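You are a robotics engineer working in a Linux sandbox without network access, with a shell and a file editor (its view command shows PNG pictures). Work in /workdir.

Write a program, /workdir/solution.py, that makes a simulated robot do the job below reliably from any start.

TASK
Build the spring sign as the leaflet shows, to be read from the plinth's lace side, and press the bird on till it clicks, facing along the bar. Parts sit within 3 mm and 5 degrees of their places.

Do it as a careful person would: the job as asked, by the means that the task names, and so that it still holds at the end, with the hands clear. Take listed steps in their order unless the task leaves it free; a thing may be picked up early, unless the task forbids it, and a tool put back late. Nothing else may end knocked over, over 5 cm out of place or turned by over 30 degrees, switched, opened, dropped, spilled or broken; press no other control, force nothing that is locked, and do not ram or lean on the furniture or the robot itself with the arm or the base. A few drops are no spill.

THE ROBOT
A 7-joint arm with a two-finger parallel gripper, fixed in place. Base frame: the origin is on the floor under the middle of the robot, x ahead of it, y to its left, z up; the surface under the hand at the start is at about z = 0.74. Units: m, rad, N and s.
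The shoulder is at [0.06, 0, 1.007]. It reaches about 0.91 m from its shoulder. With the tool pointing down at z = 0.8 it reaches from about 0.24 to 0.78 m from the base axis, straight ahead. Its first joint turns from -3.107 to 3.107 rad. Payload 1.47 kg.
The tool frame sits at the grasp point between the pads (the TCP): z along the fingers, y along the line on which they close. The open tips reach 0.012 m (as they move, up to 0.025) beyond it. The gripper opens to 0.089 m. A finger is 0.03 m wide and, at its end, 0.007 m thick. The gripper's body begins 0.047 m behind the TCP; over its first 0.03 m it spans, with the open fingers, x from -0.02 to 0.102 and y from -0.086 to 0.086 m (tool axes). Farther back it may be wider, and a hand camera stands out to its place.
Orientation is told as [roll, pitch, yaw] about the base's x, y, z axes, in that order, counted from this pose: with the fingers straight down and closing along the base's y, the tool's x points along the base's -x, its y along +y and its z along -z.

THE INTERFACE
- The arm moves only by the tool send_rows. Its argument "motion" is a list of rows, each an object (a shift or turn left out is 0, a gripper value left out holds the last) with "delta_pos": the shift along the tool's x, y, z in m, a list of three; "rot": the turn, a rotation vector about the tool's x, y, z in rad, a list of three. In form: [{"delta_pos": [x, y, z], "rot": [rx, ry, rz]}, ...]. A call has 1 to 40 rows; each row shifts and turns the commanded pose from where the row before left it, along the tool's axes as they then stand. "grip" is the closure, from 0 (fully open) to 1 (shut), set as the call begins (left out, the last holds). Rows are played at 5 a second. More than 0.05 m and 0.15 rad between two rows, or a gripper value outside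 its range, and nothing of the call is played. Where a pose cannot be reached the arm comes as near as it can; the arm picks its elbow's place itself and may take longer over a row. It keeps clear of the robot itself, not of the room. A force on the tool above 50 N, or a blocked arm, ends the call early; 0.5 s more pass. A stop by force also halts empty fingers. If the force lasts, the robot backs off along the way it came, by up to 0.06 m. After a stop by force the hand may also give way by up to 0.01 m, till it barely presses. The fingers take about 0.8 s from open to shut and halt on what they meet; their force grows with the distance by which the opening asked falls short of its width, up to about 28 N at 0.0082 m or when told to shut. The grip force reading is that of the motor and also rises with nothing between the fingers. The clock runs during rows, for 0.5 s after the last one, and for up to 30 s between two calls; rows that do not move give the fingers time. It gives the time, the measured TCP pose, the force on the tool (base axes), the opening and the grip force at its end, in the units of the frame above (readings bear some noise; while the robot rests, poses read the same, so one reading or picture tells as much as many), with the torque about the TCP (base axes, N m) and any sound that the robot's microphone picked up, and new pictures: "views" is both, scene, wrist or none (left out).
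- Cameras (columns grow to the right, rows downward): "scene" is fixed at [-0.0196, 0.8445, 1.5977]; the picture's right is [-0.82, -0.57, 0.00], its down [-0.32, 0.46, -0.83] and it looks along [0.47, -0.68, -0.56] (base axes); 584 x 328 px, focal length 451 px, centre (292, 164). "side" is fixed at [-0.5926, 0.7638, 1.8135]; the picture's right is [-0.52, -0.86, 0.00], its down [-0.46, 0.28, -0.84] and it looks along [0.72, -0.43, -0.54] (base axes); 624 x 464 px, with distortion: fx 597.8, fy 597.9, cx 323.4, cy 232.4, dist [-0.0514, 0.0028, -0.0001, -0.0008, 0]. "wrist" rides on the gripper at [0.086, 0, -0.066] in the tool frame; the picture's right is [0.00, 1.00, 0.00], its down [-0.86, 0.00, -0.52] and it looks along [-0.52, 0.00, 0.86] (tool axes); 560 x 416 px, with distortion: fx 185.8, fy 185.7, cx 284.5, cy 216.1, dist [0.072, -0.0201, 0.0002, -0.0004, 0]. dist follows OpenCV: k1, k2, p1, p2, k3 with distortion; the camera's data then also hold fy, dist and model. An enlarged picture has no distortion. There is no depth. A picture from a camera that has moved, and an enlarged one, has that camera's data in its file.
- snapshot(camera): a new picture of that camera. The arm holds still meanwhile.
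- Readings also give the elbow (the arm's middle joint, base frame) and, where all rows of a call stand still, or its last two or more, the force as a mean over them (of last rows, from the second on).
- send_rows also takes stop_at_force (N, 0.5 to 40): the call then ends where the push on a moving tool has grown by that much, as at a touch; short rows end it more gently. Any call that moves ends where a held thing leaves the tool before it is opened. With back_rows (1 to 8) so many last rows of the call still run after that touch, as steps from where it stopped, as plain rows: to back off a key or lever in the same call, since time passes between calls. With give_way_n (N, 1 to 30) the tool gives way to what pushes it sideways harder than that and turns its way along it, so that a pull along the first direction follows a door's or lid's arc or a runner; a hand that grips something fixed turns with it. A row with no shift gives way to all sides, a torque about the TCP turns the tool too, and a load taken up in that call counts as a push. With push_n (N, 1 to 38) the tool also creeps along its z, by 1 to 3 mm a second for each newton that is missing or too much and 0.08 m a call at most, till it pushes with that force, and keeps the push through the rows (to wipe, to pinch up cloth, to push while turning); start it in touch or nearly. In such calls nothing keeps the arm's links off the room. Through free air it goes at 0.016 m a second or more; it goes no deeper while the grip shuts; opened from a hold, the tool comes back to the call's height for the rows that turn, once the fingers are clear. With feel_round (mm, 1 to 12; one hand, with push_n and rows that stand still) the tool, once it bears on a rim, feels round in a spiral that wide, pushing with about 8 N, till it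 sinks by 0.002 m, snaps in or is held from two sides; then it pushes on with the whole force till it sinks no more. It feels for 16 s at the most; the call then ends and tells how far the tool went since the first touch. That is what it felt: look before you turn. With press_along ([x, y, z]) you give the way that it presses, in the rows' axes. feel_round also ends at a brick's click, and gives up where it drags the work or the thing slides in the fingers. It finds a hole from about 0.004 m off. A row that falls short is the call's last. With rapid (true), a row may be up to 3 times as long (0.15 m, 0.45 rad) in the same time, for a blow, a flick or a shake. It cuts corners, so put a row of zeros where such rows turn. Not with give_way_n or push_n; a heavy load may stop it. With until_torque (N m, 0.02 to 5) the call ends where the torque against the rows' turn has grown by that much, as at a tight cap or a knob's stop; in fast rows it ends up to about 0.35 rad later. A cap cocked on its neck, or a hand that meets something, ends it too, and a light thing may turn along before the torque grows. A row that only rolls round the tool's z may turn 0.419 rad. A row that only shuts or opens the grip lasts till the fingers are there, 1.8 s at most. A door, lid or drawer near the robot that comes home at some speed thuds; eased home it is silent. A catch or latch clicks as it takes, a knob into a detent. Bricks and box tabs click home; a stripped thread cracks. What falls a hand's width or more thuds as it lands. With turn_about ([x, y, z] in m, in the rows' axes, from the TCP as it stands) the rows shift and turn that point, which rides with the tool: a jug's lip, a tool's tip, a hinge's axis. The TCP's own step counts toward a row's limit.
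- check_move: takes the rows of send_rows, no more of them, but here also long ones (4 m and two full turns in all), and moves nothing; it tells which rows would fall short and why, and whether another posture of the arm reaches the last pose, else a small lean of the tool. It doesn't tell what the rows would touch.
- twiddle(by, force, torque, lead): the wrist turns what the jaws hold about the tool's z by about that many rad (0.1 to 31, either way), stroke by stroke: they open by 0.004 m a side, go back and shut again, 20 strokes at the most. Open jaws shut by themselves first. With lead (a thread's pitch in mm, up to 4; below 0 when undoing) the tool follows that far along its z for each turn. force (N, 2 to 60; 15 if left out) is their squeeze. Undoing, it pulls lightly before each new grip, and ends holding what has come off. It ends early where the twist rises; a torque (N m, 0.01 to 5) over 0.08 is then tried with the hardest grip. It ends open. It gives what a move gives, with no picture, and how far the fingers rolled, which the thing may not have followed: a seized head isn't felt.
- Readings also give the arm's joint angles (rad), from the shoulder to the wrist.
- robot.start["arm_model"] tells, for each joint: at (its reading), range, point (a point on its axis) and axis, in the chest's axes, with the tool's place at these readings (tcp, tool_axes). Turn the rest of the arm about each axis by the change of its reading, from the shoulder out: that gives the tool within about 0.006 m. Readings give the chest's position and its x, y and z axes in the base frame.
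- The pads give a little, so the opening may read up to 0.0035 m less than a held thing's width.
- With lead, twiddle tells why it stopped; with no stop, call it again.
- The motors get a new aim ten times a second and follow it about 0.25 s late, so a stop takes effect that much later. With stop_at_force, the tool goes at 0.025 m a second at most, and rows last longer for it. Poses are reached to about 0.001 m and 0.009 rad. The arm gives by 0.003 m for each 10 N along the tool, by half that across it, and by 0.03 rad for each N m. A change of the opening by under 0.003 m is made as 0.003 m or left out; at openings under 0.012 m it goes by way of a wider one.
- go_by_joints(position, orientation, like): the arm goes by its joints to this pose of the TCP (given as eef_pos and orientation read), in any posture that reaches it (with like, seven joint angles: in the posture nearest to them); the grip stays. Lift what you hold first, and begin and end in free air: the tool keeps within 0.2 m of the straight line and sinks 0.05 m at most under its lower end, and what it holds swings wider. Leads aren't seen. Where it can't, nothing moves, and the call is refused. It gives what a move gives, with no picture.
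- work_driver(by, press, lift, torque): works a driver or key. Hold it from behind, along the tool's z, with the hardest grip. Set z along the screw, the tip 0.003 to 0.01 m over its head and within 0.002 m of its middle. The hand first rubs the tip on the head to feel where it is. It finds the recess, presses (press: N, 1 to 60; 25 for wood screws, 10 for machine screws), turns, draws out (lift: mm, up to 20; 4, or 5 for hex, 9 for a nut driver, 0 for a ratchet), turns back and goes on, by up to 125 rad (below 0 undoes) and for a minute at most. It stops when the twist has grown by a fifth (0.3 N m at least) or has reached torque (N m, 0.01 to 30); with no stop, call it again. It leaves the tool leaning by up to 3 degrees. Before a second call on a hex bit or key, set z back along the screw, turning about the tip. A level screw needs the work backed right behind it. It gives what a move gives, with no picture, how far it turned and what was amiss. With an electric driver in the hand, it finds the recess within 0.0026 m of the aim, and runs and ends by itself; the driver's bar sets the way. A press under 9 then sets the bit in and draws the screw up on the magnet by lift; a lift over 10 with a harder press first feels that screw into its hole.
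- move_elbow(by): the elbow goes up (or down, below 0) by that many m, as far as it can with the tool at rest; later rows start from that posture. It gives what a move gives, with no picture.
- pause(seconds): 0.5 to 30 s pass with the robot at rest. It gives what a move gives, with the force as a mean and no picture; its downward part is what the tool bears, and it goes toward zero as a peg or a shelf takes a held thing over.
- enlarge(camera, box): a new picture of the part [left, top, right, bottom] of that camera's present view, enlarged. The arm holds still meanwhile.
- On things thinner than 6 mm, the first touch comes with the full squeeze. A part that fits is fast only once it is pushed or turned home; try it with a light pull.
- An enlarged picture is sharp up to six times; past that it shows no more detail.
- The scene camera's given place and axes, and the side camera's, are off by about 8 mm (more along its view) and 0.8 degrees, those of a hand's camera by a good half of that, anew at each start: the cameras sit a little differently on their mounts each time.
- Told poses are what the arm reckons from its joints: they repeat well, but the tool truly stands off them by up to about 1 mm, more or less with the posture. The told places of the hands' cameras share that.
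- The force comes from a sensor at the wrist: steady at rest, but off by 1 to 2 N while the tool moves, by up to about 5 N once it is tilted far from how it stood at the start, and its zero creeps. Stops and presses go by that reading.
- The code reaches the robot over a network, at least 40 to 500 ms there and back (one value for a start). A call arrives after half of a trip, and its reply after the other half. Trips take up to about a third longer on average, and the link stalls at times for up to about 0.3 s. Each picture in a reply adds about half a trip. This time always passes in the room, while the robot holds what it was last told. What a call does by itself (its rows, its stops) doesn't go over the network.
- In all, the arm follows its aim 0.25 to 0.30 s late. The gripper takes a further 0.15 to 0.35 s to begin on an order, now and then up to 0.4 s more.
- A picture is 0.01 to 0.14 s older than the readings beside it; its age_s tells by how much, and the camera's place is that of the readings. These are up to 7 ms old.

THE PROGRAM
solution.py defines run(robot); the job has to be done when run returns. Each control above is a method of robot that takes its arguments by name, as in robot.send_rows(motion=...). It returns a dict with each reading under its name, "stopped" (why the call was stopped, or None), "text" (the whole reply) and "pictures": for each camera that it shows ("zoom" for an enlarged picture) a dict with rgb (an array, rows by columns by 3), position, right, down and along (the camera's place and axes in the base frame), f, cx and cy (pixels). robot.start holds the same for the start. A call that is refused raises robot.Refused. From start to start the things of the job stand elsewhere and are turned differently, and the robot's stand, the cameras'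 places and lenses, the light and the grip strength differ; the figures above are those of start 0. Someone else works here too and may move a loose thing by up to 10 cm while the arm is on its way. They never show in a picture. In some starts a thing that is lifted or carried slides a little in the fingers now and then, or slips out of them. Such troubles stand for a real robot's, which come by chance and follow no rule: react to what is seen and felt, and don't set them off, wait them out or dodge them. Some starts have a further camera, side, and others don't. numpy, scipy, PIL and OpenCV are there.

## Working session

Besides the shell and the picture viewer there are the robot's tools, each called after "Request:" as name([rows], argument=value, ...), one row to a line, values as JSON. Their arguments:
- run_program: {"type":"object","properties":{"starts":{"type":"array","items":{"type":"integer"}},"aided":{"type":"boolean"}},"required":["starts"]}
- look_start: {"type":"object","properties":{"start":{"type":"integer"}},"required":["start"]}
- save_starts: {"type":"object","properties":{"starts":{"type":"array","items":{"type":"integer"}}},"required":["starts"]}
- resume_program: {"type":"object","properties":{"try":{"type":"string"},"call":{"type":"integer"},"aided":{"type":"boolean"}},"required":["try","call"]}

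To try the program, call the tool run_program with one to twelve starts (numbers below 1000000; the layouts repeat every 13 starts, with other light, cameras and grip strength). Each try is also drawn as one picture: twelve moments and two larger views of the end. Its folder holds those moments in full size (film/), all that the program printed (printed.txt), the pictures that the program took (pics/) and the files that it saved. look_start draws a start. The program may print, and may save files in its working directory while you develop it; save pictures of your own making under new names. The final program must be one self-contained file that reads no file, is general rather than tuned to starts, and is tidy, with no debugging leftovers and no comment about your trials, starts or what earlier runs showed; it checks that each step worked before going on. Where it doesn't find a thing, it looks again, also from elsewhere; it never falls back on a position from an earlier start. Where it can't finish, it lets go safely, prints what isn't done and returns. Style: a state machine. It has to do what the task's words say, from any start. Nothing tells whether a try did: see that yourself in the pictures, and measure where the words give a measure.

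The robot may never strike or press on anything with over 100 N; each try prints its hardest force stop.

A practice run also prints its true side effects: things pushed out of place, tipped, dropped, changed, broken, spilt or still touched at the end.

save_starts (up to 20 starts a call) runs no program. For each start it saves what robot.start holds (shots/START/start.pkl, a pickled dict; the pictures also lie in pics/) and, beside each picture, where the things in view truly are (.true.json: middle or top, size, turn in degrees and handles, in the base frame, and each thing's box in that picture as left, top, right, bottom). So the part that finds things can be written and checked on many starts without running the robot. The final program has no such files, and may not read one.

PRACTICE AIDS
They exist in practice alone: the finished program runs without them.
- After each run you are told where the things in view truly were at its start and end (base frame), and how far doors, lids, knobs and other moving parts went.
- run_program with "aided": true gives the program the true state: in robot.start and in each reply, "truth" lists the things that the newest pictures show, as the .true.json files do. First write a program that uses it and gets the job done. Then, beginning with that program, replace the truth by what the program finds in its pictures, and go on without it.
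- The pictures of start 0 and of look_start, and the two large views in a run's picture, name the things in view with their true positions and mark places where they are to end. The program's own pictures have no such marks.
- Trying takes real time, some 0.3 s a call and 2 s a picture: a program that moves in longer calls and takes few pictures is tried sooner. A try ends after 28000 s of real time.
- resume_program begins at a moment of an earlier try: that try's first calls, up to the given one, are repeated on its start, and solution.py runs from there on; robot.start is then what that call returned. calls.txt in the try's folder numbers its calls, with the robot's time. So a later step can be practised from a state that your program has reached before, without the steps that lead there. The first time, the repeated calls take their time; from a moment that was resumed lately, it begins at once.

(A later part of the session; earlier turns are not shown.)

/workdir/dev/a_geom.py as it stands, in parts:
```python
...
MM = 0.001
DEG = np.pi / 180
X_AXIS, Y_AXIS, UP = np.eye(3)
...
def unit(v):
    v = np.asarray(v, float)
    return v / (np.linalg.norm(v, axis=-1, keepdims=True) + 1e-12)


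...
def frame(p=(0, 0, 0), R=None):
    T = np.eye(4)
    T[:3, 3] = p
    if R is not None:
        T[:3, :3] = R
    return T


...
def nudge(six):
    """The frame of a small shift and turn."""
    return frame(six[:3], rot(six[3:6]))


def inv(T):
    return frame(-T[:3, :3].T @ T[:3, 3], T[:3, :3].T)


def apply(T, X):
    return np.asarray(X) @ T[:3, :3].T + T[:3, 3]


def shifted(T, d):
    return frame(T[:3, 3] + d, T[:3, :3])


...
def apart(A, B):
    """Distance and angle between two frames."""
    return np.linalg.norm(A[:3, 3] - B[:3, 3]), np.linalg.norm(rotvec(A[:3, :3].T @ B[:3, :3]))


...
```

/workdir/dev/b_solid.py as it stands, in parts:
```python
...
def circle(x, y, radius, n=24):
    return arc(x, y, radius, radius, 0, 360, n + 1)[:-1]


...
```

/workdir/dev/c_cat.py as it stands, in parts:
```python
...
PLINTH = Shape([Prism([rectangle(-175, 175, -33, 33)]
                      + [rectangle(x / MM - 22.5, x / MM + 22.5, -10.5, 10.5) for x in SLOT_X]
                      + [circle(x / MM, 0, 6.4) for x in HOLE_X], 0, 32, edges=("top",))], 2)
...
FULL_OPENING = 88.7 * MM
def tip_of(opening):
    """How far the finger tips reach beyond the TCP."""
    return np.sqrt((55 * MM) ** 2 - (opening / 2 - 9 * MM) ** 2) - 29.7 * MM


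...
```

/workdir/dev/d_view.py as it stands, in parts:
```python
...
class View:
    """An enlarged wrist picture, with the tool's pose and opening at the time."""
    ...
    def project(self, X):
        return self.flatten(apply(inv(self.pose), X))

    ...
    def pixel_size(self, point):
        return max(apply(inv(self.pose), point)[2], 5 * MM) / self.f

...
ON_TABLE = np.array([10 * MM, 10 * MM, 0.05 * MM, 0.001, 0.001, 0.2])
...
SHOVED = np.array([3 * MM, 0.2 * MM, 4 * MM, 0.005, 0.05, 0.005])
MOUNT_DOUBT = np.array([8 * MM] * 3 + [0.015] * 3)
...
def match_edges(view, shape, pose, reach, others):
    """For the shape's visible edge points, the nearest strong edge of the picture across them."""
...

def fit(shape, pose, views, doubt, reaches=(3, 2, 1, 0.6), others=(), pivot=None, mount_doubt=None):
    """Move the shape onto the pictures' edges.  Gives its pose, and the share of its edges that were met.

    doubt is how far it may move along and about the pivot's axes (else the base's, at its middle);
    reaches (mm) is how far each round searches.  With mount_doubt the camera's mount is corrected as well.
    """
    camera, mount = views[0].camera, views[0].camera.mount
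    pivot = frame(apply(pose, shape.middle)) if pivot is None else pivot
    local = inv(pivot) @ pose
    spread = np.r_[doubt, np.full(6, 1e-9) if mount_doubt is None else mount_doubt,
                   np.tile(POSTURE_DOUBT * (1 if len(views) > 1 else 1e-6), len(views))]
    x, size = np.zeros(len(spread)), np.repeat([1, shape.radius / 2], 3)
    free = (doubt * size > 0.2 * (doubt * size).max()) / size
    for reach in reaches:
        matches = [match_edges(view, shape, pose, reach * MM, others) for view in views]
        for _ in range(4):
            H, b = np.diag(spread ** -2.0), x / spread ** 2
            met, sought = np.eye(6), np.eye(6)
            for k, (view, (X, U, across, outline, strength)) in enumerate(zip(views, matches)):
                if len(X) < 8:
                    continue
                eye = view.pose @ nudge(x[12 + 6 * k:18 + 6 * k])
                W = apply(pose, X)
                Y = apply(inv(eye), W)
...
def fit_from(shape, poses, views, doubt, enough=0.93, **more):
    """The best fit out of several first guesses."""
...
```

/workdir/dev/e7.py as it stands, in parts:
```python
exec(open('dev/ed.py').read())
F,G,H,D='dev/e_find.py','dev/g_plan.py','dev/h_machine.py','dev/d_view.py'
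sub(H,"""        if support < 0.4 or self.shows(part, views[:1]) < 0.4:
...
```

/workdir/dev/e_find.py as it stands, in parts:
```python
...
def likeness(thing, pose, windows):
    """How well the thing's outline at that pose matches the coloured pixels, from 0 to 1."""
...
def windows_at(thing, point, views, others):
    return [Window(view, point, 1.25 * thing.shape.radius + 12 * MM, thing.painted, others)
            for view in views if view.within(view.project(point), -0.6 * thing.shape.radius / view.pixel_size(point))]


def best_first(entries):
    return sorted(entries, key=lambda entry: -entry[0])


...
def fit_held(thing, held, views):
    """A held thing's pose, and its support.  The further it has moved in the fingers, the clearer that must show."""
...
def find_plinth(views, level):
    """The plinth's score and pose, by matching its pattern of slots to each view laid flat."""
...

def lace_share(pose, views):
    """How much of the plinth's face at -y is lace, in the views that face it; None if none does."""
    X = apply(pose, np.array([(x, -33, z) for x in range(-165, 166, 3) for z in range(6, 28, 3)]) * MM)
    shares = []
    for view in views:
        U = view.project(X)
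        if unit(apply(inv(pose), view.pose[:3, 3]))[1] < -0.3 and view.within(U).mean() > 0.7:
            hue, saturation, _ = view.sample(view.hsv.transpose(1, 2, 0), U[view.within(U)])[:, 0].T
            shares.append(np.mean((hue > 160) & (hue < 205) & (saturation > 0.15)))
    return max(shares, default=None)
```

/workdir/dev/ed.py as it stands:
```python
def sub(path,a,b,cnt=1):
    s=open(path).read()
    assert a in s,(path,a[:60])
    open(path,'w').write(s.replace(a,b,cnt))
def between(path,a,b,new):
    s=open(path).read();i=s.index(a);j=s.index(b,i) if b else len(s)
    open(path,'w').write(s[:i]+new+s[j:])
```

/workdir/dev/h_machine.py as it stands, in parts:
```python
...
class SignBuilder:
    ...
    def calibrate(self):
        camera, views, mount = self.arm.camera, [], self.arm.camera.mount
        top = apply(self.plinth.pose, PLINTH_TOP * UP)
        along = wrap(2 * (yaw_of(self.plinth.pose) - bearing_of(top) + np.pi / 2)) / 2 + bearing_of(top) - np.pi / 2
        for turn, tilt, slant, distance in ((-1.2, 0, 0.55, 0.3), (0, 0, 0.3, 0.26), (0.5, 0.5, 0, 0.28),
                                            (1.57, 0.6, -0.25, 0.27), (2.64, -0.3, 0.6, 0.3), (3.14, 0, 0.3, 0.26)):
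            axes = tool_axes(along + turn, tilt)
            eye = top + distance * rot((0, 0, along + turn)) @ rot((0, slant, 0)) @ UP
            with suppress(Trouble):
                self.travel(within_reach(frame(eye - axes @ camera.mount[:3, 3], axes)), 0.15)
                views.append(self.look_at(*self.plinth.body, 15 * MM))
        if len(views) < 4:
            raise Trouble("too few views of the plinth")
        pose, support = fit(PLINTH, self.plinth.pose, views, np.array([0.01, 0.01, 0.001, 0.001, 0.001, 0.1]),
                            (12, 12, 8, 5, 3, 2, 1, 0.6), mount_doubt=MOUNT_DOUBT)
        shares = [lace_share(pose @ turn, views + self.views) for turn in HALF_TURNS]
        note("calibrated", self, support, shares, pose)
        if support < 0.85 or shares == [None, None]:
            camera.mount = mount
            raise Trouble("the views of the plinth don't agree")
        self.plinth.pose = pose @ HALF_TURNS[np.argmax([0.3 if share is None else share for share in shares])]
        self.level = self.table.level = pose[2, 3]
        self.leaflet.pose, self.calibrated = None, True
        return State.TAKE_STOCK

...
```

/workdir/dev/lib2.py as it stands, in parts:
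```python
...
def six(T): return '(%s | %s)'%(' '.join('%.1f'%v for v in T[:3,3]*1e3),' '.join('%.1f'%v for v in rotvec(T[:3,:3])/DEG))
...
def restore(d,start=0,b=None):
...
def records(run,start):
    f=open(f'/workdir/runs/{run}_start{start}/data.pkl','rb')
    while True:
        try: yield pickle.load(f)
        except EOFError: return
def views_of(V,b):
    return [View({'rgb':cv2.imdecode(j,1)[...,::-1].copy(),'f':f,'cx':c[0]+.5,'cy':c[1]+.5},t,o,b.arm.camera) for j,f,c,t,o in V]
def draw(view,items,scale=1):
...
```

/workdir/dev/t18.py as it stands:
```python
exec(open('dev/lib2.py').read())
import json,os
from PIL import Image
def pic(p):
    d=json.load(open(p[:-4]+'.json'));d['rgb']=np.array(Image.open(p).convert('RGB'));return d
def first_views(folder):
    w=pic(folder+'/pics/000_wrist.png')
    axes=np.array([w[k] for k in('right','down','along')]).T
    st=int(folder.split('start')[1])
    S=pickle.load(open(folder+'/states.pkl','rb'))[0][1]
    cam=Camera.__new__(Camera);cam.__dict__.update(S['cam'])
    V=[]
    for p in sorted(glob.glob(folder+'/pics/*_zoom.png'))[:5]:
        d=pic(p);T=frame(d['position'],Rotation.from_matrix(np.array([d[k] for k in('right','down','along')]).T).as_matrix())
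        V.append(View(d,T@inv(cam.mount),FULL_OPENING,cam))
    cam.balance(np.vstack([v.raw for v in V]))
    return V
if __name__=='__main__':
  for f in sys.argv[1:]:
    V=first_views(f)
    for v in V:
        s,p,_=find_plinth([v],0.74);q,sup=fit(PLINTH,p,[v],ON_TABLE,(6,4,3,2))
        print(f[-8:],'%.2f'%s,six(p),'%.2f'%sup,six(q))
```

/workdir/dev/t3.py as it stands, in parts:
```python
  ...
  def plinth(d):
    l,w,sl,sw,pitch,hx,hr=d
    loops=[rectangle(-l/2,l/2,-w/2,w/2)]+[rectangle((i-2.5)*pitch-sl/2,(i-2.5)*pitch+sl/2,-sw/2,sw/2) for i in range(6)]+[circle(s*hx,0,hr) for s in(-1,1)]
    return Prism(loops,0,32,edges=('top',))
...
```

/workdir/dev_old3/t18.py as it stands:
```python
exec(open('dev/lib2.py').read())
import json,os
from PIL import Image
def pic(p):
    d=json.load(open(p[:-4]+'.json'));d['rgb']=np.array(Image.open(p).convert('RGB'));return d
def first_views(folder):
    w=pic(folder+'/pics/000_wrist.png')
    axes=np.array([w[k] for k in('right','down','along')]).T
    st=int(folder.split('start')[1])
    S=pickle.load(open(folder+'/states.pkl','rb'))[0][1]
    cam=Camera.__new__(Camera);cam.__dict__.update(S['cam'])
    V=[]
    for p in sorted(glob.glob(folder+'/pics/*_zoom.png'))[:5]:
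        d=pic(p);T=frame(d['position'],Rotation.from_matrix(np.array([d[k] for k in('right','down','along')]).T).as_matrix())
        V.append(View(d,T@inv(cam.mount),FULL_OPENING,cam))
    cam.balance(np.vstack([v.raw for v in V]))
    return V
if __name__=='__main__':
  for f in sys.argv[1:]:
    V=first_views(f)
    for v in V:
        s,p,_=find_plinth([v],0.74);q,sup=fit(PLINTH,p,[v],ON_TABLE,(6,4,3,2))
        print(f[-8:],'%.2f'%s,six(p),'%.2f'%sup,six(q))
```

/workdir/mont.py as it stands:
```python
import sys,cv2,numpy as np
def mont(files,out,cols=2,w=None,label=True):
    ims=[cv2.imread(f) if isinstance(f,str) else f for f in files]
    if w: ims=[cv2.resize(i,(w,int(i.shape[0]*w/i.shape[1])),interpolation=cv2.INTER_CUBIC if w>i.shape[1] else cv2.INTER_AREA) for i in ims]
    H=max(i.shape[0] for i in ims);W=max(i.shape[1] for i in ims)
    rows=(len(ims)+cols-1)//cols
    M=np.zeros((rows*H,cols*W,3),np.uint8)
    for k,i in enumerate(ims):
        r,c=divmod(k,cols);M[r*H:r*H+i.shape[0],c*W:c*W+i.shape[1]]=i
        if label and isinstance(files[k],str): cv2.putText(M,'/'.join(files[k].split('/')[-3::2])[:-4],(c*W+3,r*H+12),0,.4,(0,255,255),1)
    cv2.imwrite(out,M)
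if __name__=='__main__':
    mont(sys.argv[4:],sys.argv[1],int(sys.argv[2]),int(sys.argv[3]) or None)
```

```bash
cd /workdir && OMP_NUM_THREADS=1 python3 - <<'E'
import sys;sys.argv=['x']
__name__='x'
exec(open('dev/t18.py').read())
V=first_views('runs/019_start35')
for v in V:
    s,p=find_plinth([v],0.74);print('%.2f'%s,six(p))
E
python3 mont.py v/a.jpg 4 400 $(ls runs/019_start35/pics/*_zoom.png | sed -n '1p;5,11p')
```

```text
0.70 (631.7 -5.7 740.0 | -0.0 -0.0 -79.1)
0.79 (630.2 -5.3 740.0 | -0.0 -0.0 -78.9)
0.75 (629.4 -1.5 740.0 | 0.0 0.0 -79.0)
0.69 (632.1 -0.1 740.0 | 0.1 0.0 -79.0)
0.74 (632.0 -4.0 740.0 | 0.0 -0.0 -79.0)
```

View /workdir/v/a.jpg

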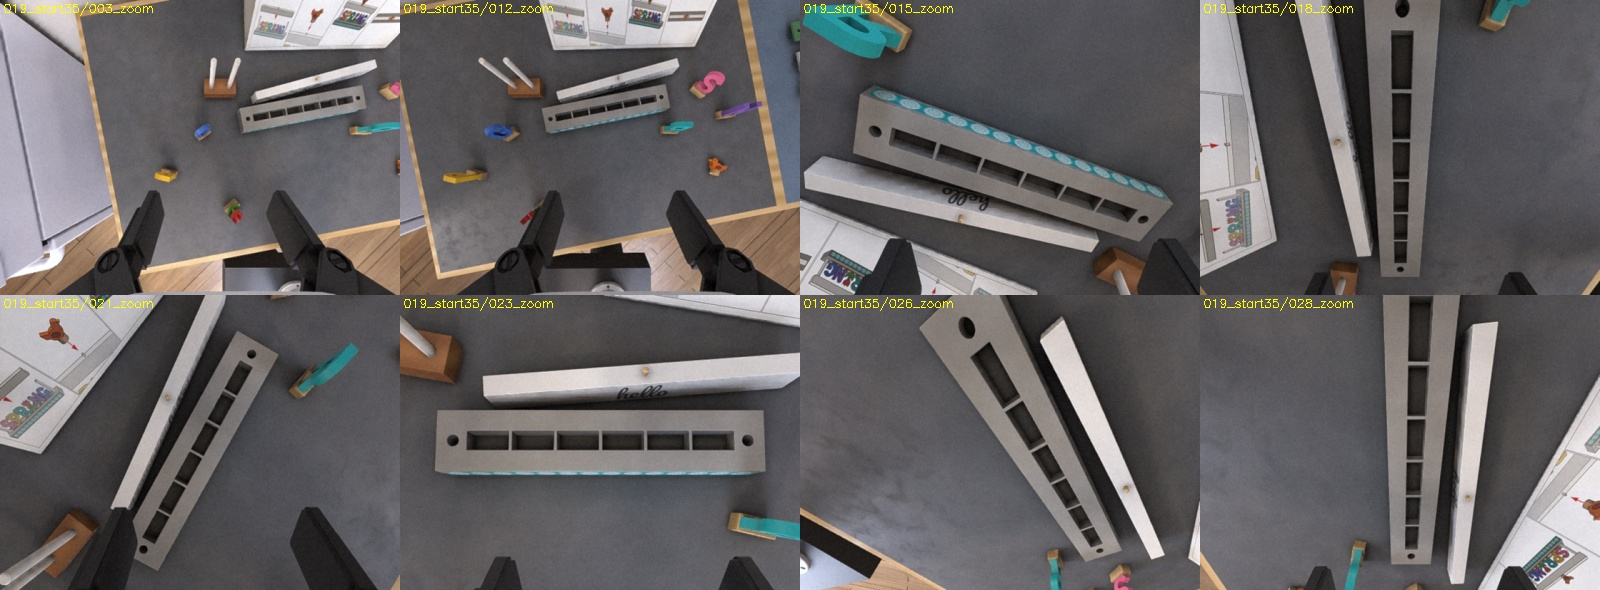

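```bash
cd /workdir && cat > dev/e8.py <<'E'
exec(open('dev/ed.py').read())
F,G,H,D='dev/e_find.py','dev/g_plan.py','dev/h_machine.py','dev/d_view.py'
sub(D,"pivot=None, mount_doubt=None):","pivot=None, mount_doubt=None, matches=None):")
sub(D,"""With mount_doubt the camera's mount is corrected as well.
""","""With mount_doubt the camera's mount is corrected as well.
    Edges that are matched already serve for the first round.
""")
sub(D,"""    for reach in reaches:
        matches = [match_edges(view, shape, pose, reach * MM, others) for view in views]
""","""    for later, reach in enumerate(reaches):
        if later or matches is None:
            matches = [match_edges(view, shape, pose, reach * MM, others) for view in views]
""")
sub(F,"def lace_share",'''def fit_mount(pose, views):
    """Correct the camera's mount till all views agree on the plinth.  Gives the plinth's pose and support."""
    guesses = [shifted(pose, (x * MM, y * MM, 0)) for x, y in sorted(product(range(-20, 21, 10), repeat=2), key=np.linalg.norm)]
    alone = [fit_from(PLINTH, guesses, [view], ON_TABLE * (1, 1, 40, 1, 1, 1), 0.8, reaches=(6, 4, 2.5, 1.5))[0] for view in views]
    matches = [match_edges(view, PLINTH, own, 1.5 * MM, ()) for view, own in zip(views, alone)]
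    return fit(PLINTH, pose, views, ON_TABLE * (1, 1, 20, 1, 1, 1), (20, 3, 2, 1, 0.6), mount_doubt=MOUNT_DOUBT, matches=matches)


def lace_share''')
between(H,"        pose, support = fit(PLINTH, self.plinth.pose, views, np.array([0.01","        shares =","""        pose, support = fit_mount(self.plinth.pose, views)
""")
E
python3 dev/e8.py && cat > dev/t21.py <<'E'
import sys;A=sys.argv[1:];__name__='x'
exec(open('dev/t18.py').read())
rng=np.random.default_rng(1)
for folder in A:
    V=first_views(folder);cam=V[0].camera;m0=cam.mount.copy();C=[]
    for p in sorted(glob.glob(folder+'/pics/*_zoom.png'))[5:11]:
        d=pic(p);T=frame(d['position'],Rotation.from_matrix(np.array([d[k] for k in('right','down','along')]).T).as_matrix())
        C.append(View(d,T@inv(cam.mount),FULL_OPENING,cam))
    out=[]
    for k in range(3):
        cam.mount=m0 if k==0 else true@nudge(rng.normal(size=6)*[7e-3,7e-3,7e-3,.013,.013,.013])
        s,p=find_plinth(V[:2],0.74);t=time.time()
        q,sup=fit_mount(p,C)
        if k==0: true=cam.mount.copy();out.append(six(inv(m0)@true))
        out.append('%.2f/%.2f %s %.0fs'%(s,sup,(q[:3,3]*1e3).round(1),time.time()-t))
    print(folder[-7:],*out,flush=True)
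E
export OMP_NUM_THREADS=1; python3 dev/t21.py runs/019_start3{5,0,1,2,3,4} > v/o1.txt & python3 dev/t21.py runs/019_start{27,28,29,36,37,38} > v/o2.txt; wait; cat v/o1.txt v/o2.txt
```

```text
start35 (-9.8 -5.4 2.2 | 0.0 0.2 -0.0) 0.79/0.98 [636.4   4.8 740.8] 1s 0.74/0.98 [636.4   4.8 740.8] 2s 0.80/0.98 [636.4   4.8 740.7] 0s
start30 (-3.8 1.7 -1.5 | 0.0 -0.6 -0.1) 0.80/0.99 [636.9  75.7 740.7] 0s 0.73/0.99 [636.9  75.7 740.7] 0s 0.66/0.99 [636.9  75.7 740.7] 1s
start31 (0.7 2.6 -4.2 | -0.4 0.3 0.0) 0.60/0.98 [638.1   4.3 740.6] 0s 0.74/0.31 [648.3  13.2 740. ] 2s 0.59/0.19 [657.5 -17.  741.4] 2s
start32 (1.5 2.3 2.9 | 0.4 0.2 -0.1) 0.70/0.98 [637.    5.5 740.9] 0s 0.59/0.98 [637.    5.5 740.9] 2s 0.72/0.98 [637.    5.5 740.9] 0s
start33 (-1.3 1.7 0.2 | 0.2 -0.1 -0.2) 0.80/0.99 [638.    2.9 741. ] 0s 0.77/0.99 [638.    2.9 741. ] 1s 0.49/0.99 [638.    2.9 741. ] 1s
start34 (-3.9 0.2 -4.9 | 0.1 0.3 -0.0) 0.61/0.99 [638.    5.1 740.6] 0s 0.73/0.99 [637.9   5.1 740.6] 1s 0.59/0.99 [637.9   5.1 740.6] 1s
start27 (-1.3 -0.5 4.5 | -0.0 -0.1 -0.3) 0.62/0.98 [636.7 -67.2 740.9] 1s 0.71/0.98 [636.7 -67.2 740.9] 1s 0.75/0.98 [636.7 -67.2 740.9] 0s
start28 (1.8 -1.2 5.2 | 0.3 0.2 -0.1) 0.77/1.00 [672.6  39.3 740.3] 0s 0.66/1.00 [672.6  39.3 740.3] 0s 0.48/1.00 [672.6  39.3 740.3] 1s
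start29 (-4.0 2.3 8.1 | -0.0 0.8 -0.1) 0.83/0.98 [637.    5.4 740.6] 1s 0.81/0.86 [636.9   5.8 741.1] 2s 0.65/0.22 [644.1 -10.9 749.1] 2s
start36 (-1.2 -2.2 -8.9 | 0.2 -0.2 -0.2) 0.56/0.98 [638.2   4.7 740.7] 0s 0.65/0.98 [638.2   4.7 740.7] 1s 0.82/0.98 [638.1   4.7 740.7] 0s
start37 (-0.0 2.6 -3.8 | 0.3 -0.2 0.0) 0.68/0.98 [636.8 -66.7 740.8] 0s 0.67/0.98 [636.8 -66.7 740.8] 1s 0.45/0.98 [636.8 -66.7 740.8] 1s
start38 (-4.4 0.9 10.2 | -0.1 0.2 0.5) 0.61/0.99 [637.3   5.3 740.7] 0s 0.68/0.99 [637.3   5.3 740.7] 1s 0.53/0.99 [637.3   5.3 740.7] 1s
```

```bash
cd /workdir && cat > dev/e9.py <<'E'
exec(open('dev/ed.py').read())
F,G,H,D='dev/e_find.py','dev/g_plan.py','dev/h_machine.py','dev/d_view.py'
between(F,"def fit_mount","def lace_share",'''def fit_mount(pose, views):
    """Correct the camera's mount till all views agree on the plinth.  Gives the plinth's pose and support."""
    shifts = sorted(product(range(-30, 31, 10), range(-30, 31, 10), [0]), key=np.linalg.norm)
    guesses, matches = [shifted(pose, np.multiply(shift, MM)) for shift in shifts], []
    for view in views:
        own, support = fit_from(PLINTH, guesses, [view], MOUNT_DOUBT, 0.85, reaches=(6, 4, 2.5, 1.5, 1))
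        matches.append([column[:None if support > 0.7 else 0] for column in match_edges(view, PLINTH, own, MM, ())])
    return fit(PLINTH, pose, views, ON_TABLE * (1, 1, 20, 1, 1, 1), (30, 3, 2, 1, 0.6),
               mount_doubt=MOUNT_DOUBT, matches=matches)


''')
E
python3 dev/e9.py; sed -i 's/range(3):/range(6):/; s/%.2f\/%.2f %s %.0fs.*$/%.2f\/%.2f %.0fs'"'"'%(s,sup,time.time()-t))/' dev/t21.py; export OMP_NUM_THREADS=1; python3 dev/t21.py runs/019_start3{5,0,1,2,3,4} > v/o1.txt & python3 dev/t21.py runs/019_start{27,28,29,36,37,38} > v/o2.txt; wait; cat v/o1.txt v/o2.txt
```

```text
start35 (-9.8 -5.4 2.2 | 0.0 0.2 -0.0) 0.79/0.98 1s 0.74/0.98 2s 0.80/0.98 1s 0.68/0.98 1s 0.58/0.98 0s 0.70/0.98 4s
start30 (-3.8 1.7 -1.5 | 0.0 -0.6 -0.1) 0.80/0.99 1s 0.71/0.99 4s 0.67/0.99 2s 0.81/0.99 0s 0.82/0.99 2s 0.58/0.99 2s
start31 (0.7 2.6 -4.2 | -0.4 0.3 0.0) 0.60/0.98 1s 0.60/0.98 1s 0.54/0.98 2s 0.77/0.98 1s 0.48/0.98 1s 0.56/0.98 2s
start32 (1.5 2.3 2.9 | 0.4 0.2 -0.1) 0.70/0.98 0s 0.57/0.98 2s 0.64/0.98 1s 0.48/0.98 1s 0.68/0.98 3s 0.73/0.98 0s
start33 (-1.3 1.7 0.2 | 0.2 -0.1 -0.2) 0.80/0.99 0s 0.44/0.99 6s 0.85/0.99 1s 0.77/0.99 1s 0.56/0.99 1s 0.76/0.99 1s
start34 (-3.9 0.2 -4.9 | 0.1 0.3 -0.0) 0.61/0.99 0s 0.81/0.99 1s 0.64/0.99 2s 0.68/0.99 0s 0.80/0.99 0s 0.70/0.99 2s
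start27 (-1.2 -0.5 4.5 | -0.0 -0.1 -0.3) 0.62/0.98 1s 0.71/0.98 2s 0.76/0.98 1s 0.67/0.98 0s 0.60/0.98 0s 0.73/0.98 3s
start28 (1.8 -1.2 5.2 | 0.3 0.2 -0.1) 0.77/1.00 0s 0.54/1.00 6s 0.51/1.00 3s 0.78/0.99 1s 0.78/0.99 1s 0.48/1.00 0s
start29 (-4.0 2.3 8.1 | -0.0 0.8 -0.1) 0.83/0.98 0s 0.75/0.98 1s 0.61/0.98 1s 0.78/0.98 1s 0.54/0.98 1s 0.59/0.98 1s
start36 (-1.2 -2.2 -8.9 | 0.2 -0.2 -0.2) 0.56/0.98 1s 0.55/0.98 2s 0.71/0.98 1s 0.55/0.98 1s 0.74/0.98 2s 0.81/0.98 0s
start37 (-0.0 2.6 -3.8 | 0.3 -0.2 0.0) 0.68/0.98 0s 0.32/0.98 6s 0.69/0.98 1s 0.72/0.98 1s 0.56/0.98 2s 0.65/0.98 1s
start38 (-4.4 0.9 10.2 | -0.1 0.2 0.5) 0.61/0.99 1s 0.75/0.99 1s 0.43/0.99 1s 0.64/0.99 0s 0.77/0.99 0s 0.63/0.99 3s
```

```bash
cd /workdir && ./nt 019 33 '' 200 | sed -e 's/^ *[0-9]* //' | sed -n '2,26p'; echo ...; ./nt 019 37 ' bird' 200 | sed -e 's/^ *[0-9]* //' | sed -n '/c373/,$p' | head -32
```

```text
c22 base : 0.97 (-0.5 0.2 -0.1 | 0 0.1 0)
c26 located bar: lead 0.62 (700.4 -12.2 740.0 | 0 -0.1 -79.1) #1 #2
c26 planned bar: w22 final False cost 4.4 tilt 0>0 end (729.9 -6.5 740.1 | 0 -0.1 -79.1)
c29 hover bar: sup 0.97 like 0.75 d (-0.7 -0.3 0.2 | 0 0 0.1) #3
c38 closed bar: w 22.0 err (0.5 0.1 0.3 | 0.2 -0.1 -0.3) F [-0.4  0.3 -0.3] q [-0.2  0.8  0.3  1.4 -0.2  1.  -1.6]
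c41 hold bar: sup 0.89 w 22.0 d (0.1 -0.2 -0.2 | -0.1 -0.1 0.1) #4
c44 hold bar: sup 0.90 w 22.0 d (0 0 0 | 0 0 0) #5
c46 sunk bar: off (0.3 0.3 0.4 | 0.2 0 0.1) F [-0.2  0.1 -0.6] touch10 
c53 located S: lead 0.24 (597.1 -407.5 740.0 | 0.1 -0.2 -148.5) #6 #7
c53 planned S: w12 final True cost 0 tilt 0>0 end (616.5 121.7 755.9 | 0 -0.1 -79.2)
c55 hover S: sup 0.94 like 0.87 d (-0.5 -0.8 -0.2 | 0.1 0 0) #8
c60 closed S: w 11.9 err (-0.2 -0.1 0.3 | 0.1 0.1 -0.2) F [-0.3 -0.3 -0.2] q [-0.4  0.9 -0.4  1.2  0.3  1.1  1.8]
c62 hold S: sup 1.00 w 11.9 d (-0.3 0.2 0.3 | -0.2 0 0) #9
c64 hold S: sup 0.78 w 11.9 d (-9.1 0.1 -15.5 | 0 10.1 0.3) #10
c64 base S: 0.80 (2.5 0.2 0 | 0 0 0.1)
c67 lined S: off (-0.4 -0.1 0.5 | 0.1 -0.1 0.1)
c68 sunk S: off (-0.6 0.2 19.0 | -0.1 -0.1 0.1) F [-0.6  0.   0.2] touch3  
c72 hold S: sup 0.79 w 11.9 d (0.4 -0.2 0.3 | -0.1 -0.3 0.1) #11
c72 base S: 0.88 (-6.4 -0.3 -0.3 | 0 0 0)
c74 lined S: off (-0.4 0.1 -0.1 | 0.2 0.1 0.3)
c75 sunk S: off (-0.4 0.2 7.7 | 0.2 0.1 0.3) F [-0.6  0.2  0.1] touch6  
c79 hold S: sup 0.73 w 11.9 d (0.9 0.3 1.0 | 0.2 -0.7 0.1) #12
c79 base S: 0.59 (7.3 -0.5 -0.1 | 0 0 0)
c79 trouble S: LINE_UP the plinth isn't where it was at (613.4 130.2 875.7 | 133.6 -110.7 11.9) from (612.5 124.0 869.9 | 133.3 -109.9 13.8) w 11.9
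c90 base S: 0.98 (4.6 0.2 0.2 | 0 0 0)
...
c373 hold bird: sup 0.97 w 12.1 d (-0.1 -0.1 0 | -0.1 0 0) #75
c375 bar bird: 0.95 (-0.3 0.1 0 | 0 0 -0.1)
c375 pic bird: #76
c377 lined bird: off (0.3 0.4 0 | 0 0.1 0.3)
c378 sunk bird: off (0.2 -0.1 8.1 | 0 0.1 0.3) F [-0.2 -0.5  0.7] touch4  
c382 hold bird: sup 0.99 w 12.1 d (-0.1 -0.1 -0.1 | 0 0 0.1) #77
c384 bar bird: 0.96 (0 0.7 0.3 | 0 0 0)
c384 pic bird: #78
c385 lined bird: off (0.2 -0.3 -0.2 | -0.3 0.1 0.4)
c386 sunk bird: off (0.6 -0.4 7.7 | -0.3 0.1 0.3) F [-0.2 -0.2  0.6] touch5  
c390 hold bird: sup 0.98 w 12.1 d (-0.1 0 -0.1 | 0 0 -0.1) #79
c392 bar bird: 0.90 (0.3 0.2 0.2 | 0 0 0.1)
c392 pic bird: #80
c393 lined bird: off (0 0.3 -0.1 | 0.2 0 -0.1)
c394 sunk bird: off (0.6 1.9 7.2 | 0.2 0 0) F [-0.1 -0.3  0.5] touch4  
c398 hold bird: sup 0.98 w 12.1 d (-0.1 0 0 | -0.1 0 -0.1) #81
c400 bar bird: 0.94 (0.2 -0.3 -0.4 | 0 0 -0.1)
c400 pic bird: #82
c402 lined bird: off (0.1 0 -0.2 | 0.3 -0.2 0.2)
c403 sunk bird: off (0.8 -0.5 7.6 | 0.3 -0.1 0.3) F [ 0.  -0.3  0.5] touch5  
c407 hold bird: sup 0.98 w 12.1 d (0 -0.1 0 | -0.1 -0.1 0) #83
c409 bar bird: 0.95 (-0.4 0.3 0.4 | 0 0 0.1)
c409 pic bird: #84
c410 lined bird: off (0.3 -0.4 0 | 0 -0.3 -0.3)
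c411 sunk bird: off (-0.9 0.9 -0.7 | 0.3 -0.2 -0.3) F [ 0.1 -0.3  1. ] touch7  
c412 pushed bird: off (-0.2 -0.3 -1.0 | -0.1 0 0.2) F [ 0.1 -0.3  3.7]  
c413 pushed bird: off (0.4 1.2 -1.1 | -0.2 0 -0.2) F [ 0.  -0.1  7.9]  
c414 pushed bird: off (0.3 0.9 -1.1 | 0.4 -0.1 -0.2) F [-0.3  0.1 12.1]  
c415 pushed bird: off (0.3 0.9 -1.2 | 0.3 0 0.2) F [-0.4 -0.1 15.7]  
c416 pushed bird: off (0.4 0.6 -1.4 | 0.4 0 0.3) F [ 0.   0.2 18.6]  
c417 pushed bird: off (0.3 0.6 -2.1 | 0.1 -0.1 -0.1) F [-0.2  0.2 22.2]  ['heard: snap']
c424 eased bird: off (-0.7 -1.0 -1.9 | -0.2 0.1 -0.4) F [ 0.2 -0.2  0.2]  
```

```bash
cd /workdir && grep -h ' felt ' runs/019_start*/notes.txt | cut -c1-260; python3 mont.py v/a.jpg 3 520 runs/019_start33/d01[012]* runs/019_start37/d07[456]*
```

```text
135 c44 felt S: off (-0.7 -0.7 -0.4 | -0.5 -0.1 -0.1) F [ 0.3 -0.4  0.7] stopped in row 5: it sank and bears agai ['the tool went since the first touch: [-0.0007, 0.0012, -0.0149]']
342 c260 felt N: off (-0.6 -0.5 -0.9 | 0.5 -0.0 0.0) F [0.3 0.2 0.9] stopped in row 5: it sank and bears agai ['the tool went since the first touch: [-0.0013, 0.0005, -0.0151]']
416 c333 felt left post: off (-0.8 0.3 0.5 | 0.2 0.0 0.1) F [0.4 0.1 0.7] stopped in row 5: it sank and bears agai ['the tool went since the first touch: [-0.0005, -0.0005, -0.0155]']
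209 c98 felt P: off (-0.4 -1.3 0.4 | 2.1 0.5 1.5) F [1.8 1.6 6.6]  ['the tool went since the first touch: [-0.0038, -0.0012, -0.0001]']
351 c229 felt N: off (-0.1 -3.3 -0.1 | 0.8 -0.7 0.8) F [ 4.4 -4.2  7.2]  ['the tool went since the first touch: [-0.0048, -0.0002, 0.0]']
394 c292 felt left post: off (-0.0 0.5 0.1 | 1.0 -0.1 -0.1) F [0.  0.8 0. ] stopped in row 5: it sank and bears agai ['the tool went since the first touch: [0.0009, -0.0002, -0.0149]']
246 c152 felt N: off (-0.8 -4.1 -0.1 | 1.4 -0.1 -0.1) F [-1.1  0.3  0.6] stopped in row 5: it sank and bears agai ['the tool went since the first touch: [-0.0057, -0.0004, 0.0001]']
296 c204 felt G: off (-0.1 -1.1 0.0 | 0.2 0.4 0.5) F [0.  0.3 0.7] stopped in row 5: it sank and bears agai ['the tool went since the first touch: [-0.0008, -0.0001, -0.0147]']
321 c236 felt left post: off (-0.2 -0.7 -0.8 | -1.2 0.5 -0.3) F [-0.1  0.2  0.1] stopped in row 5: it sank and bears agai ['the tool went since the first touch: [0.0012, -0.0004, -0.0149]']
353 c269 felt right post: off (0.1 -0.0 2.4 | -0.5 0.3 0.8) F [ 0.5  0.2 -0.5] stopped in row 5: it sank and bears agai ['the tool went since the first touch: [0.0004, 0.0002, -0.0169]']
239 c144 felt R: off (1.0 -2.3 -0.0 | 2.2 0.7 -0.3) F [1.6 0.1 0.7] stopped in row 5: it sank and bears agai ['the tool went since the first touch: [-0.0047, -0.0025, 0.0002]']
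295 c211 felt N: off (0.1 0.2 -0.1 | 0.2 -0.1 0.2) F [ 0.4 -0.3  0. ] stopped in row 5: it sank and bears agai ['the tool went since the first touch: [-0.0006, 0.0003, -0.0148]']
320 c242 felt G: off (-0.8 -0.2 -0.2 | 0.1 0.4 0.4) F [ 0.  -0.2 -0.3] stopped in row 5: it sank and bears agai ['the tool went since the first touch: [-0.0004, -0.0001, -0.0143]']
173 c70 felt P: off (1.2 -3.4 -0.4 | 1.9 0.1 -0.8) F [9.3 2.8 6.8]  ['the tool went since the first touch: [-0.0055, -0.0026, 0.0]']
234 c124 felt tulip: off (0.2 -0.8 1.0 | -0.0 0.0 0.1) F [-0.4  0.1  0.9] stopped in row 5: it sank and bears agai ['the tool went since the first touch: [-0.0008, 0.0, -0.0147]']
266 c156 felt N: off (-0.3 0.1 -0.3 | 0.4 -0.0 -0.1) F [0.1 0.  1.2] stopped in row 5: it sank and bears agai ['the tool went since the first touch: [-0.0008, 0.0002, -0.0148]']
345 c236 felt left post: off (0.0 0.5 -0.1 | 1.1 0.1 0.1) F [-0.3  0.2  1. ] stopped in row 5: it sank and bears agai ['the tool went since the first touch: [0.0005, 0.0007, -0.0151]']
235 c123 felt R: off (0.6 -2.7 -0.3 | 1.9 0.4 -0.4) F [0.4 0.3 0.2] stopped in row 5: it sank and bears agai ['the tool went since the first touch: [-0.0048, -0.0017, 0.0001]']
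162 c69 felt S: off (-1.4 -0.1 9.5 | 0.2 -0.6 0.3) F [-0.5  0.5  0. ] stopped in row 5: it sank and bears agai ['the tool went since the first touch: [-0.0011, 0.0011, -0.0092]']
182 c76 felt S: off (-1.6 0.3 5.3 | 0.6 -0.3 0.5) F [-1.9  8.   7.1]  ['the tool went since the first touch: [-0.0011, 0.0008, -0.0022]']
276 c131 felt S: off (-0.6 -3.3 -0.6 | 0.1 -0.4 0.0) F [-1.6 -3.9 10.5]  ['the tool went since the first touch: [-0.004, 0.0004, -0.0004]']
300 c165 felt P: off (-0.2 -0.2 0.2 | 0.3 0.0 -0.1) F [-0.1 -0.1  0. ] stopped in row 5: it sank and bears agai ['the tool went since the first touch: [-0.0009, 0.0004, -0.0148]']
386 c248 felt tulip: off (0.6 -2.8 1.0 | 0.1 -0.6 -0.1) F [0.5 0.2 1. ] stopped in row 5: it sank and bears agai ['the tool went since the first touch: [-0.0033, -0.0001, 0.0002]']
168 c67 felt S: off (-0.4 -0.4 -1.7 | -0.1 -0.4 0.2) F [-0.4  0.2  1.2] stopped in row 5: it sank and bears agai ['the tool went since the first touch: [-0.0006, 0.0005, -0.0149]']
423 c334 felt N: off (0.3 -3.5 -0.5 | 0.7 -0.1 -0.5) F [2.5 0.7 6.9]  ['the tool went since the first touch: [-0.0048, -0.0012, -0.0002]']
457 c366 felt G: off (-0.0 -3.2 0.5 | -0.3 -0.7 1.3) F [-4.5 -6.4  9.1]  ['the tool went since the first touch: [-0.0037, 0.0003, -0.0001]']
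209 c130 felt tulip: off (-0.2 0.8 -0.3 | -0.3 0.5 -0.3) F [ 0.  -0.4  0.2] stopped in row 5: it sank and bears agai ['the tool went since the first touch: [-0.0008, -0.0002, -0.015]']
239 c156 felt N: off (-1.0 -3.8 -0.9 | 1.3 0.1 -0.0) F [-2.8 -0.1  1.8] stopped in row 5: it sank and bears agai ['the tool went since the first touch: [-0.005, -0.0005, 0.0001]']
272 c184 felt G: off (-1.2 -0.2 0.1 | 0.1 -1.0 0.7) F [-1.9 -2.2  9.7]  ['the tool went since the first touch: [-0.0008, 0.0022, 0.0001]']
204 c91 felt P: off (-0.1 -4.0 -0.4 | 0.6 -0.2 0.9) F [ 3.8 -1.5  7.1]  ['the tool went since the first touch: [-0.0051, -0.0005, -0.0002]']
269 c149 felt tulip: off (0.3 -3.8 0.4 | -0.6 -0.2 -3.5) F [-9.  -4.1 10.2]  ['the tool went since the first touch: [-0.0031, -0.0001, -0.0002]']
302 c183 felt N: off (0.1 -1.4 -0.1 | 1.0 -0.0 1.2) F [4.  1.9 6.6]  ['the tool went since the first touch: [-0.0033, -0.0006, -0.0002]']
340 c218 felt G: off (0.6 -4.6 -1.1 | 0.1 -0.2 -2.5) F [-1.9 -0.1  9.3]  ['the tool went since the first touch: [-0.0047, -0.0013, -0.0004]']
480 c379 felt bird: off (-0.5 -0.4 7.6 | 0.3 -0.1 0.2) F [-0.2 -0.6  8.1]  ['the tool went since the first touch: [-0.0019, 0.0013, 0.0]']
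499 c387 felt bird: off (2.7 -1.0 7.5 | 0.1 -0.0 0.1) F [-0.3  0.2  8. ]  ['the tool went since the first touch: [-0.0016, -0.0018, 0.0]']
518 c395 felt bird: off (2.3 -0.0 6.9 | 0.2 0.2 -0.6) F [ 0.  -0.2  6.7]  ['the tool went since the first touch: [-0.0015, -0.0018, 0.0]']
536 c404 felt bird: off (2.2 -1.6 7.3 | 0.8 0.1 -0.2) F [-0.1 -0.1  7.7]  ['the tool went since the first touch: [-0.0015, -0.0017, 0.0]']
166 c73 felt S: off (-0.0 -0.5 -0.4 | -0.2 -0.1 -0.1) F [-0.6  0.1  0.7] stopped in row 5: it sank and bears agai ['the tool went since the first touch: [-0.0007, 0.0001, -0.0148]']
250 c164 felt tulip: off (-0.2 -0.1 0.5 | 0.0 0.7 0.5) F [ 0.  -0.1  0.9] stopped in row 5: it sank and bears agai ['the tool went since the first touch: [-0.0011, -0.0005, -0.0152]']
317 c249 felt left post: off (-0.6 0.2 -0.1 | 0.7 -0.2 -0.1) F [-0.9  0.1  0.5] stopped in row 5: it sank and bears agai ['the tool went since the first touch: [0.0001, -0.0007, -0.0151]']
```

View /workdir/v/a.jpg

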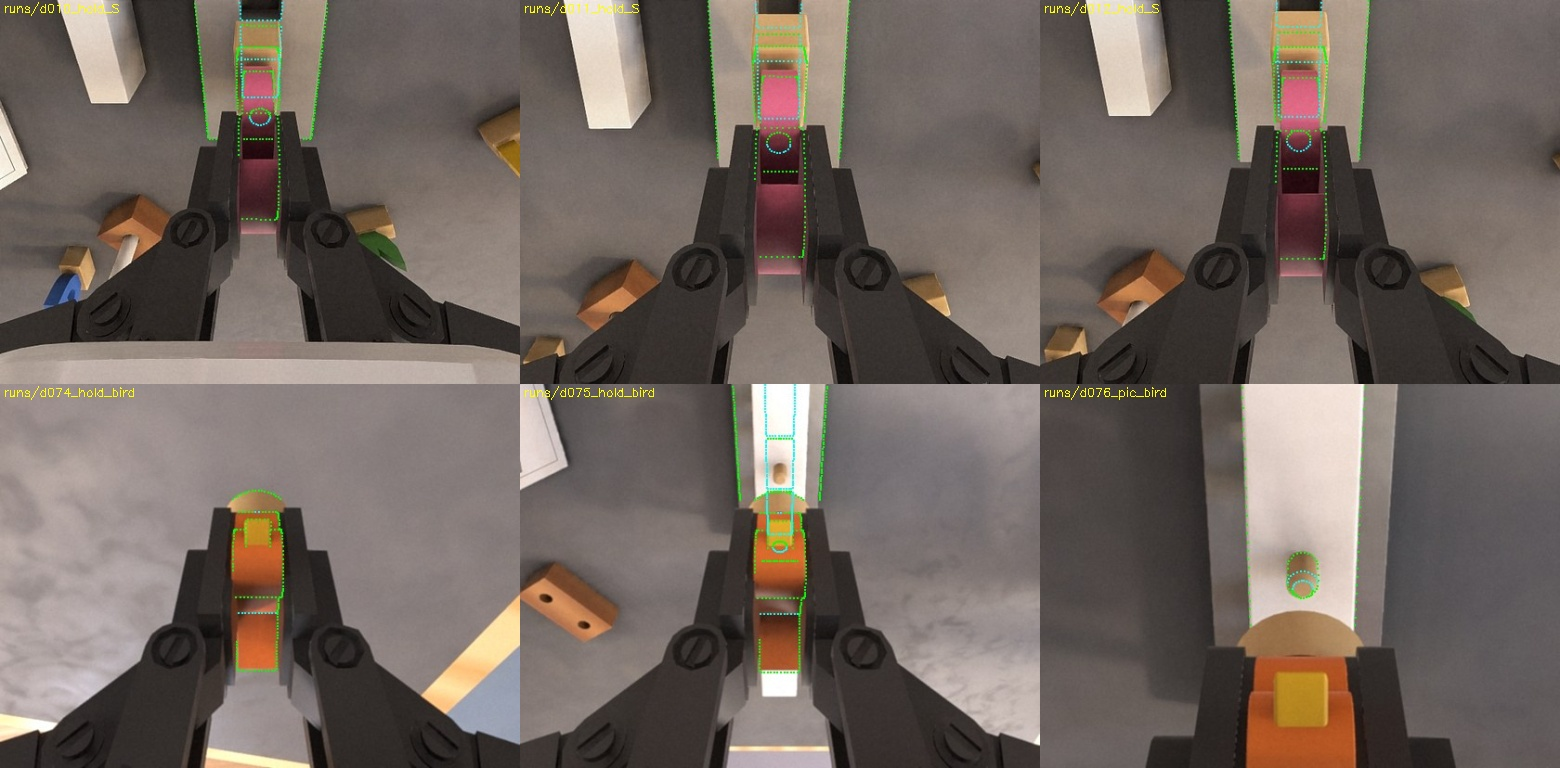

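```bash
cd /workdir && cat > dev/t22.py <<'E'
exec(open('dev/lib2.py').read())
run,st,calls=sys.argv[1],int(sys.argv[2]),list(map(int,sys.argv[3:]))
ims=[]
for kind,call,V,prior,d in records(run,st):
    if kind=='hold' and call==calls[0]: base=prior
    if kind=='hold' and call in calls:
        b=restore(d,st);views=views_of(V,b);p=b.part
        tool=views[0].tool;pose=tool@base
        up=unit(tool[2,:3]*(1,0,1));pad=tool@frame((tip_of(views[0].opening)-15*MM)*UP,np.c_[np.cross(Y_AXIS,up),Y_AXIS,up])
        R=[]
        for drop in range(-4,36,3):
            for sw in range(-20,21,5):
              for side in (-4,0,4):
                g=pad@nudge(np.array([side*MM,0,-drop*MM,0,sw*DEG,0]))@inv(pad)@pose
                q,s=fit(p.shape,g,views,SHOVED,(1.5,1.2,.8,.6),pivot=pad);R.append((s,q))
        R=best_first(R);seen=[]
        for s,q in R:
            if all(apart(q,o)[0]>1.5*MM for o in seen):
                seen.append(q);print(call,'%.2f'%s,'like %.2f'%likeness(p,q,windows_at(p,apply(q,p.heart),views[:1],[])),six(inv(pad)@q@inv(pose)@pad))
                if len(seen)>3: break
        ims+=[draw(views[0],[]),draw(views[0],[(p.shape,seen[0])])]
cv2.imwrite('v/a.jpg',np.hstack(ims[:2]))
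E
OMP_NUM_THREADS=1 python3 dev/t22.py 019 33 64 72 79
```

```text
64 0.95 like 0.79 (3.6 -0.0 -15.6 | -0.4 14.6 0.2)
64 0.77 like 0.81 (-1.7 0.2 -13.1 | -0.5 -9.9 0.1)
64 0.72 like 0.80 (1.8 -0.0 -15.6 | 0.0 -7.4 0.0)
64 0.68 like 0.77 (-1.5 0.2 -9.0 | -0.4 -19.1 -0.1)
72 0.98 like 0.84 (1.8 0.2 -18.5 | 0.2 16.3 0.2)
72 0.95 like 0.85 (0.8 0.0 -16.2 | 0.3 15.1 -0.0)
72 0.78 like 0.83 (-3.3 0.0 -15.7 | 0.1 -9.9 0.2)
72 0.77 like 0.84 (-4.6 0.3 -10.2 | -0.6 -9.6 -0.1)
79 0.92 like 0.83 (1.1 -0.1 -15.4 | -0.3 19.0 0.1)
79 0.75 like 0.81 (-2.9 -0.1 -13.7 | -0.1 -8.2 0.1)
79 0.71 like 0.80 (-1.4 -0.0 -14.7 | -0.1 -10.2 0.0)
79 0.71 like 0.81 (-4.9 -0.1 -12.5 | 0.1 -13.6 0.2)
```

View /workdir/v/a.jpg

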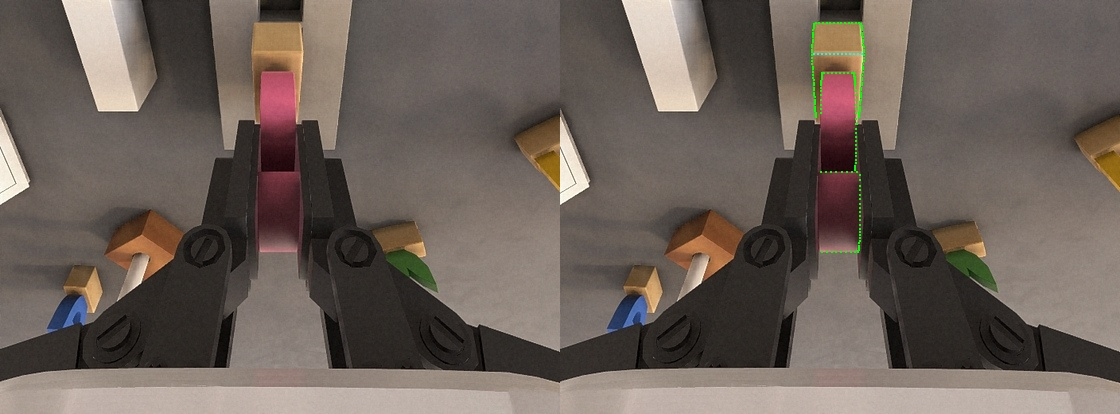

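```bash
cd /workdir && cat > dev/t23.py <<'E'
exec(open('dev/lib2.py').read())
ims=[]
for run,st,name in (('018',7,'tulip'),('018',5,'tulip'),('019',34,'bird')):
  L=[r for r in records(run,st) if r[0]=='hold']
  for kind,call,V,prior,d in L[::-1]:
    b=restore(d,st)
    if b.part.name!=name: continue
    views=views_of(V,b);p=b.part;pose,s=fit_held(p,prior,views);v=views[0]
    X,U,ac,out,stg=match_edges(v,p.shape,pose,.6*MM,())
    P=v.project(apply(pose,X));miss=np.abs(((P-U)*ac).sum(1))*v.pixel_size(apply(pose,p.shape.middle))/MM
    k=3;im=cv2.resize((255*(v.raw/255.)**.6).astype(np.uint8)[...,::-1],None,fx=k,fy=k,interpolation=cv2.INTER_CUBIC)
    for u,m,g in zip((P+.5)*k,miss,stg):
        c=(255,0,0) if g<.25 else (0,0,255) if m>.5 else (0,255,0)
        cv2.circle(im,(int(u[0]),int(u[1])),2,c,-1)
    c=int(P[:,0].mean()*k);ims.append(im[:900,c-220:c+220]);print(s);break
cv2.imwrite('v/a.jpg',np.hstack(ims))
E
OMP_NUM_THREADS=1 python3 dev/t23.py
```

```text
0.5191491520799829
0.6512481233107048
0.6760640029198008
```

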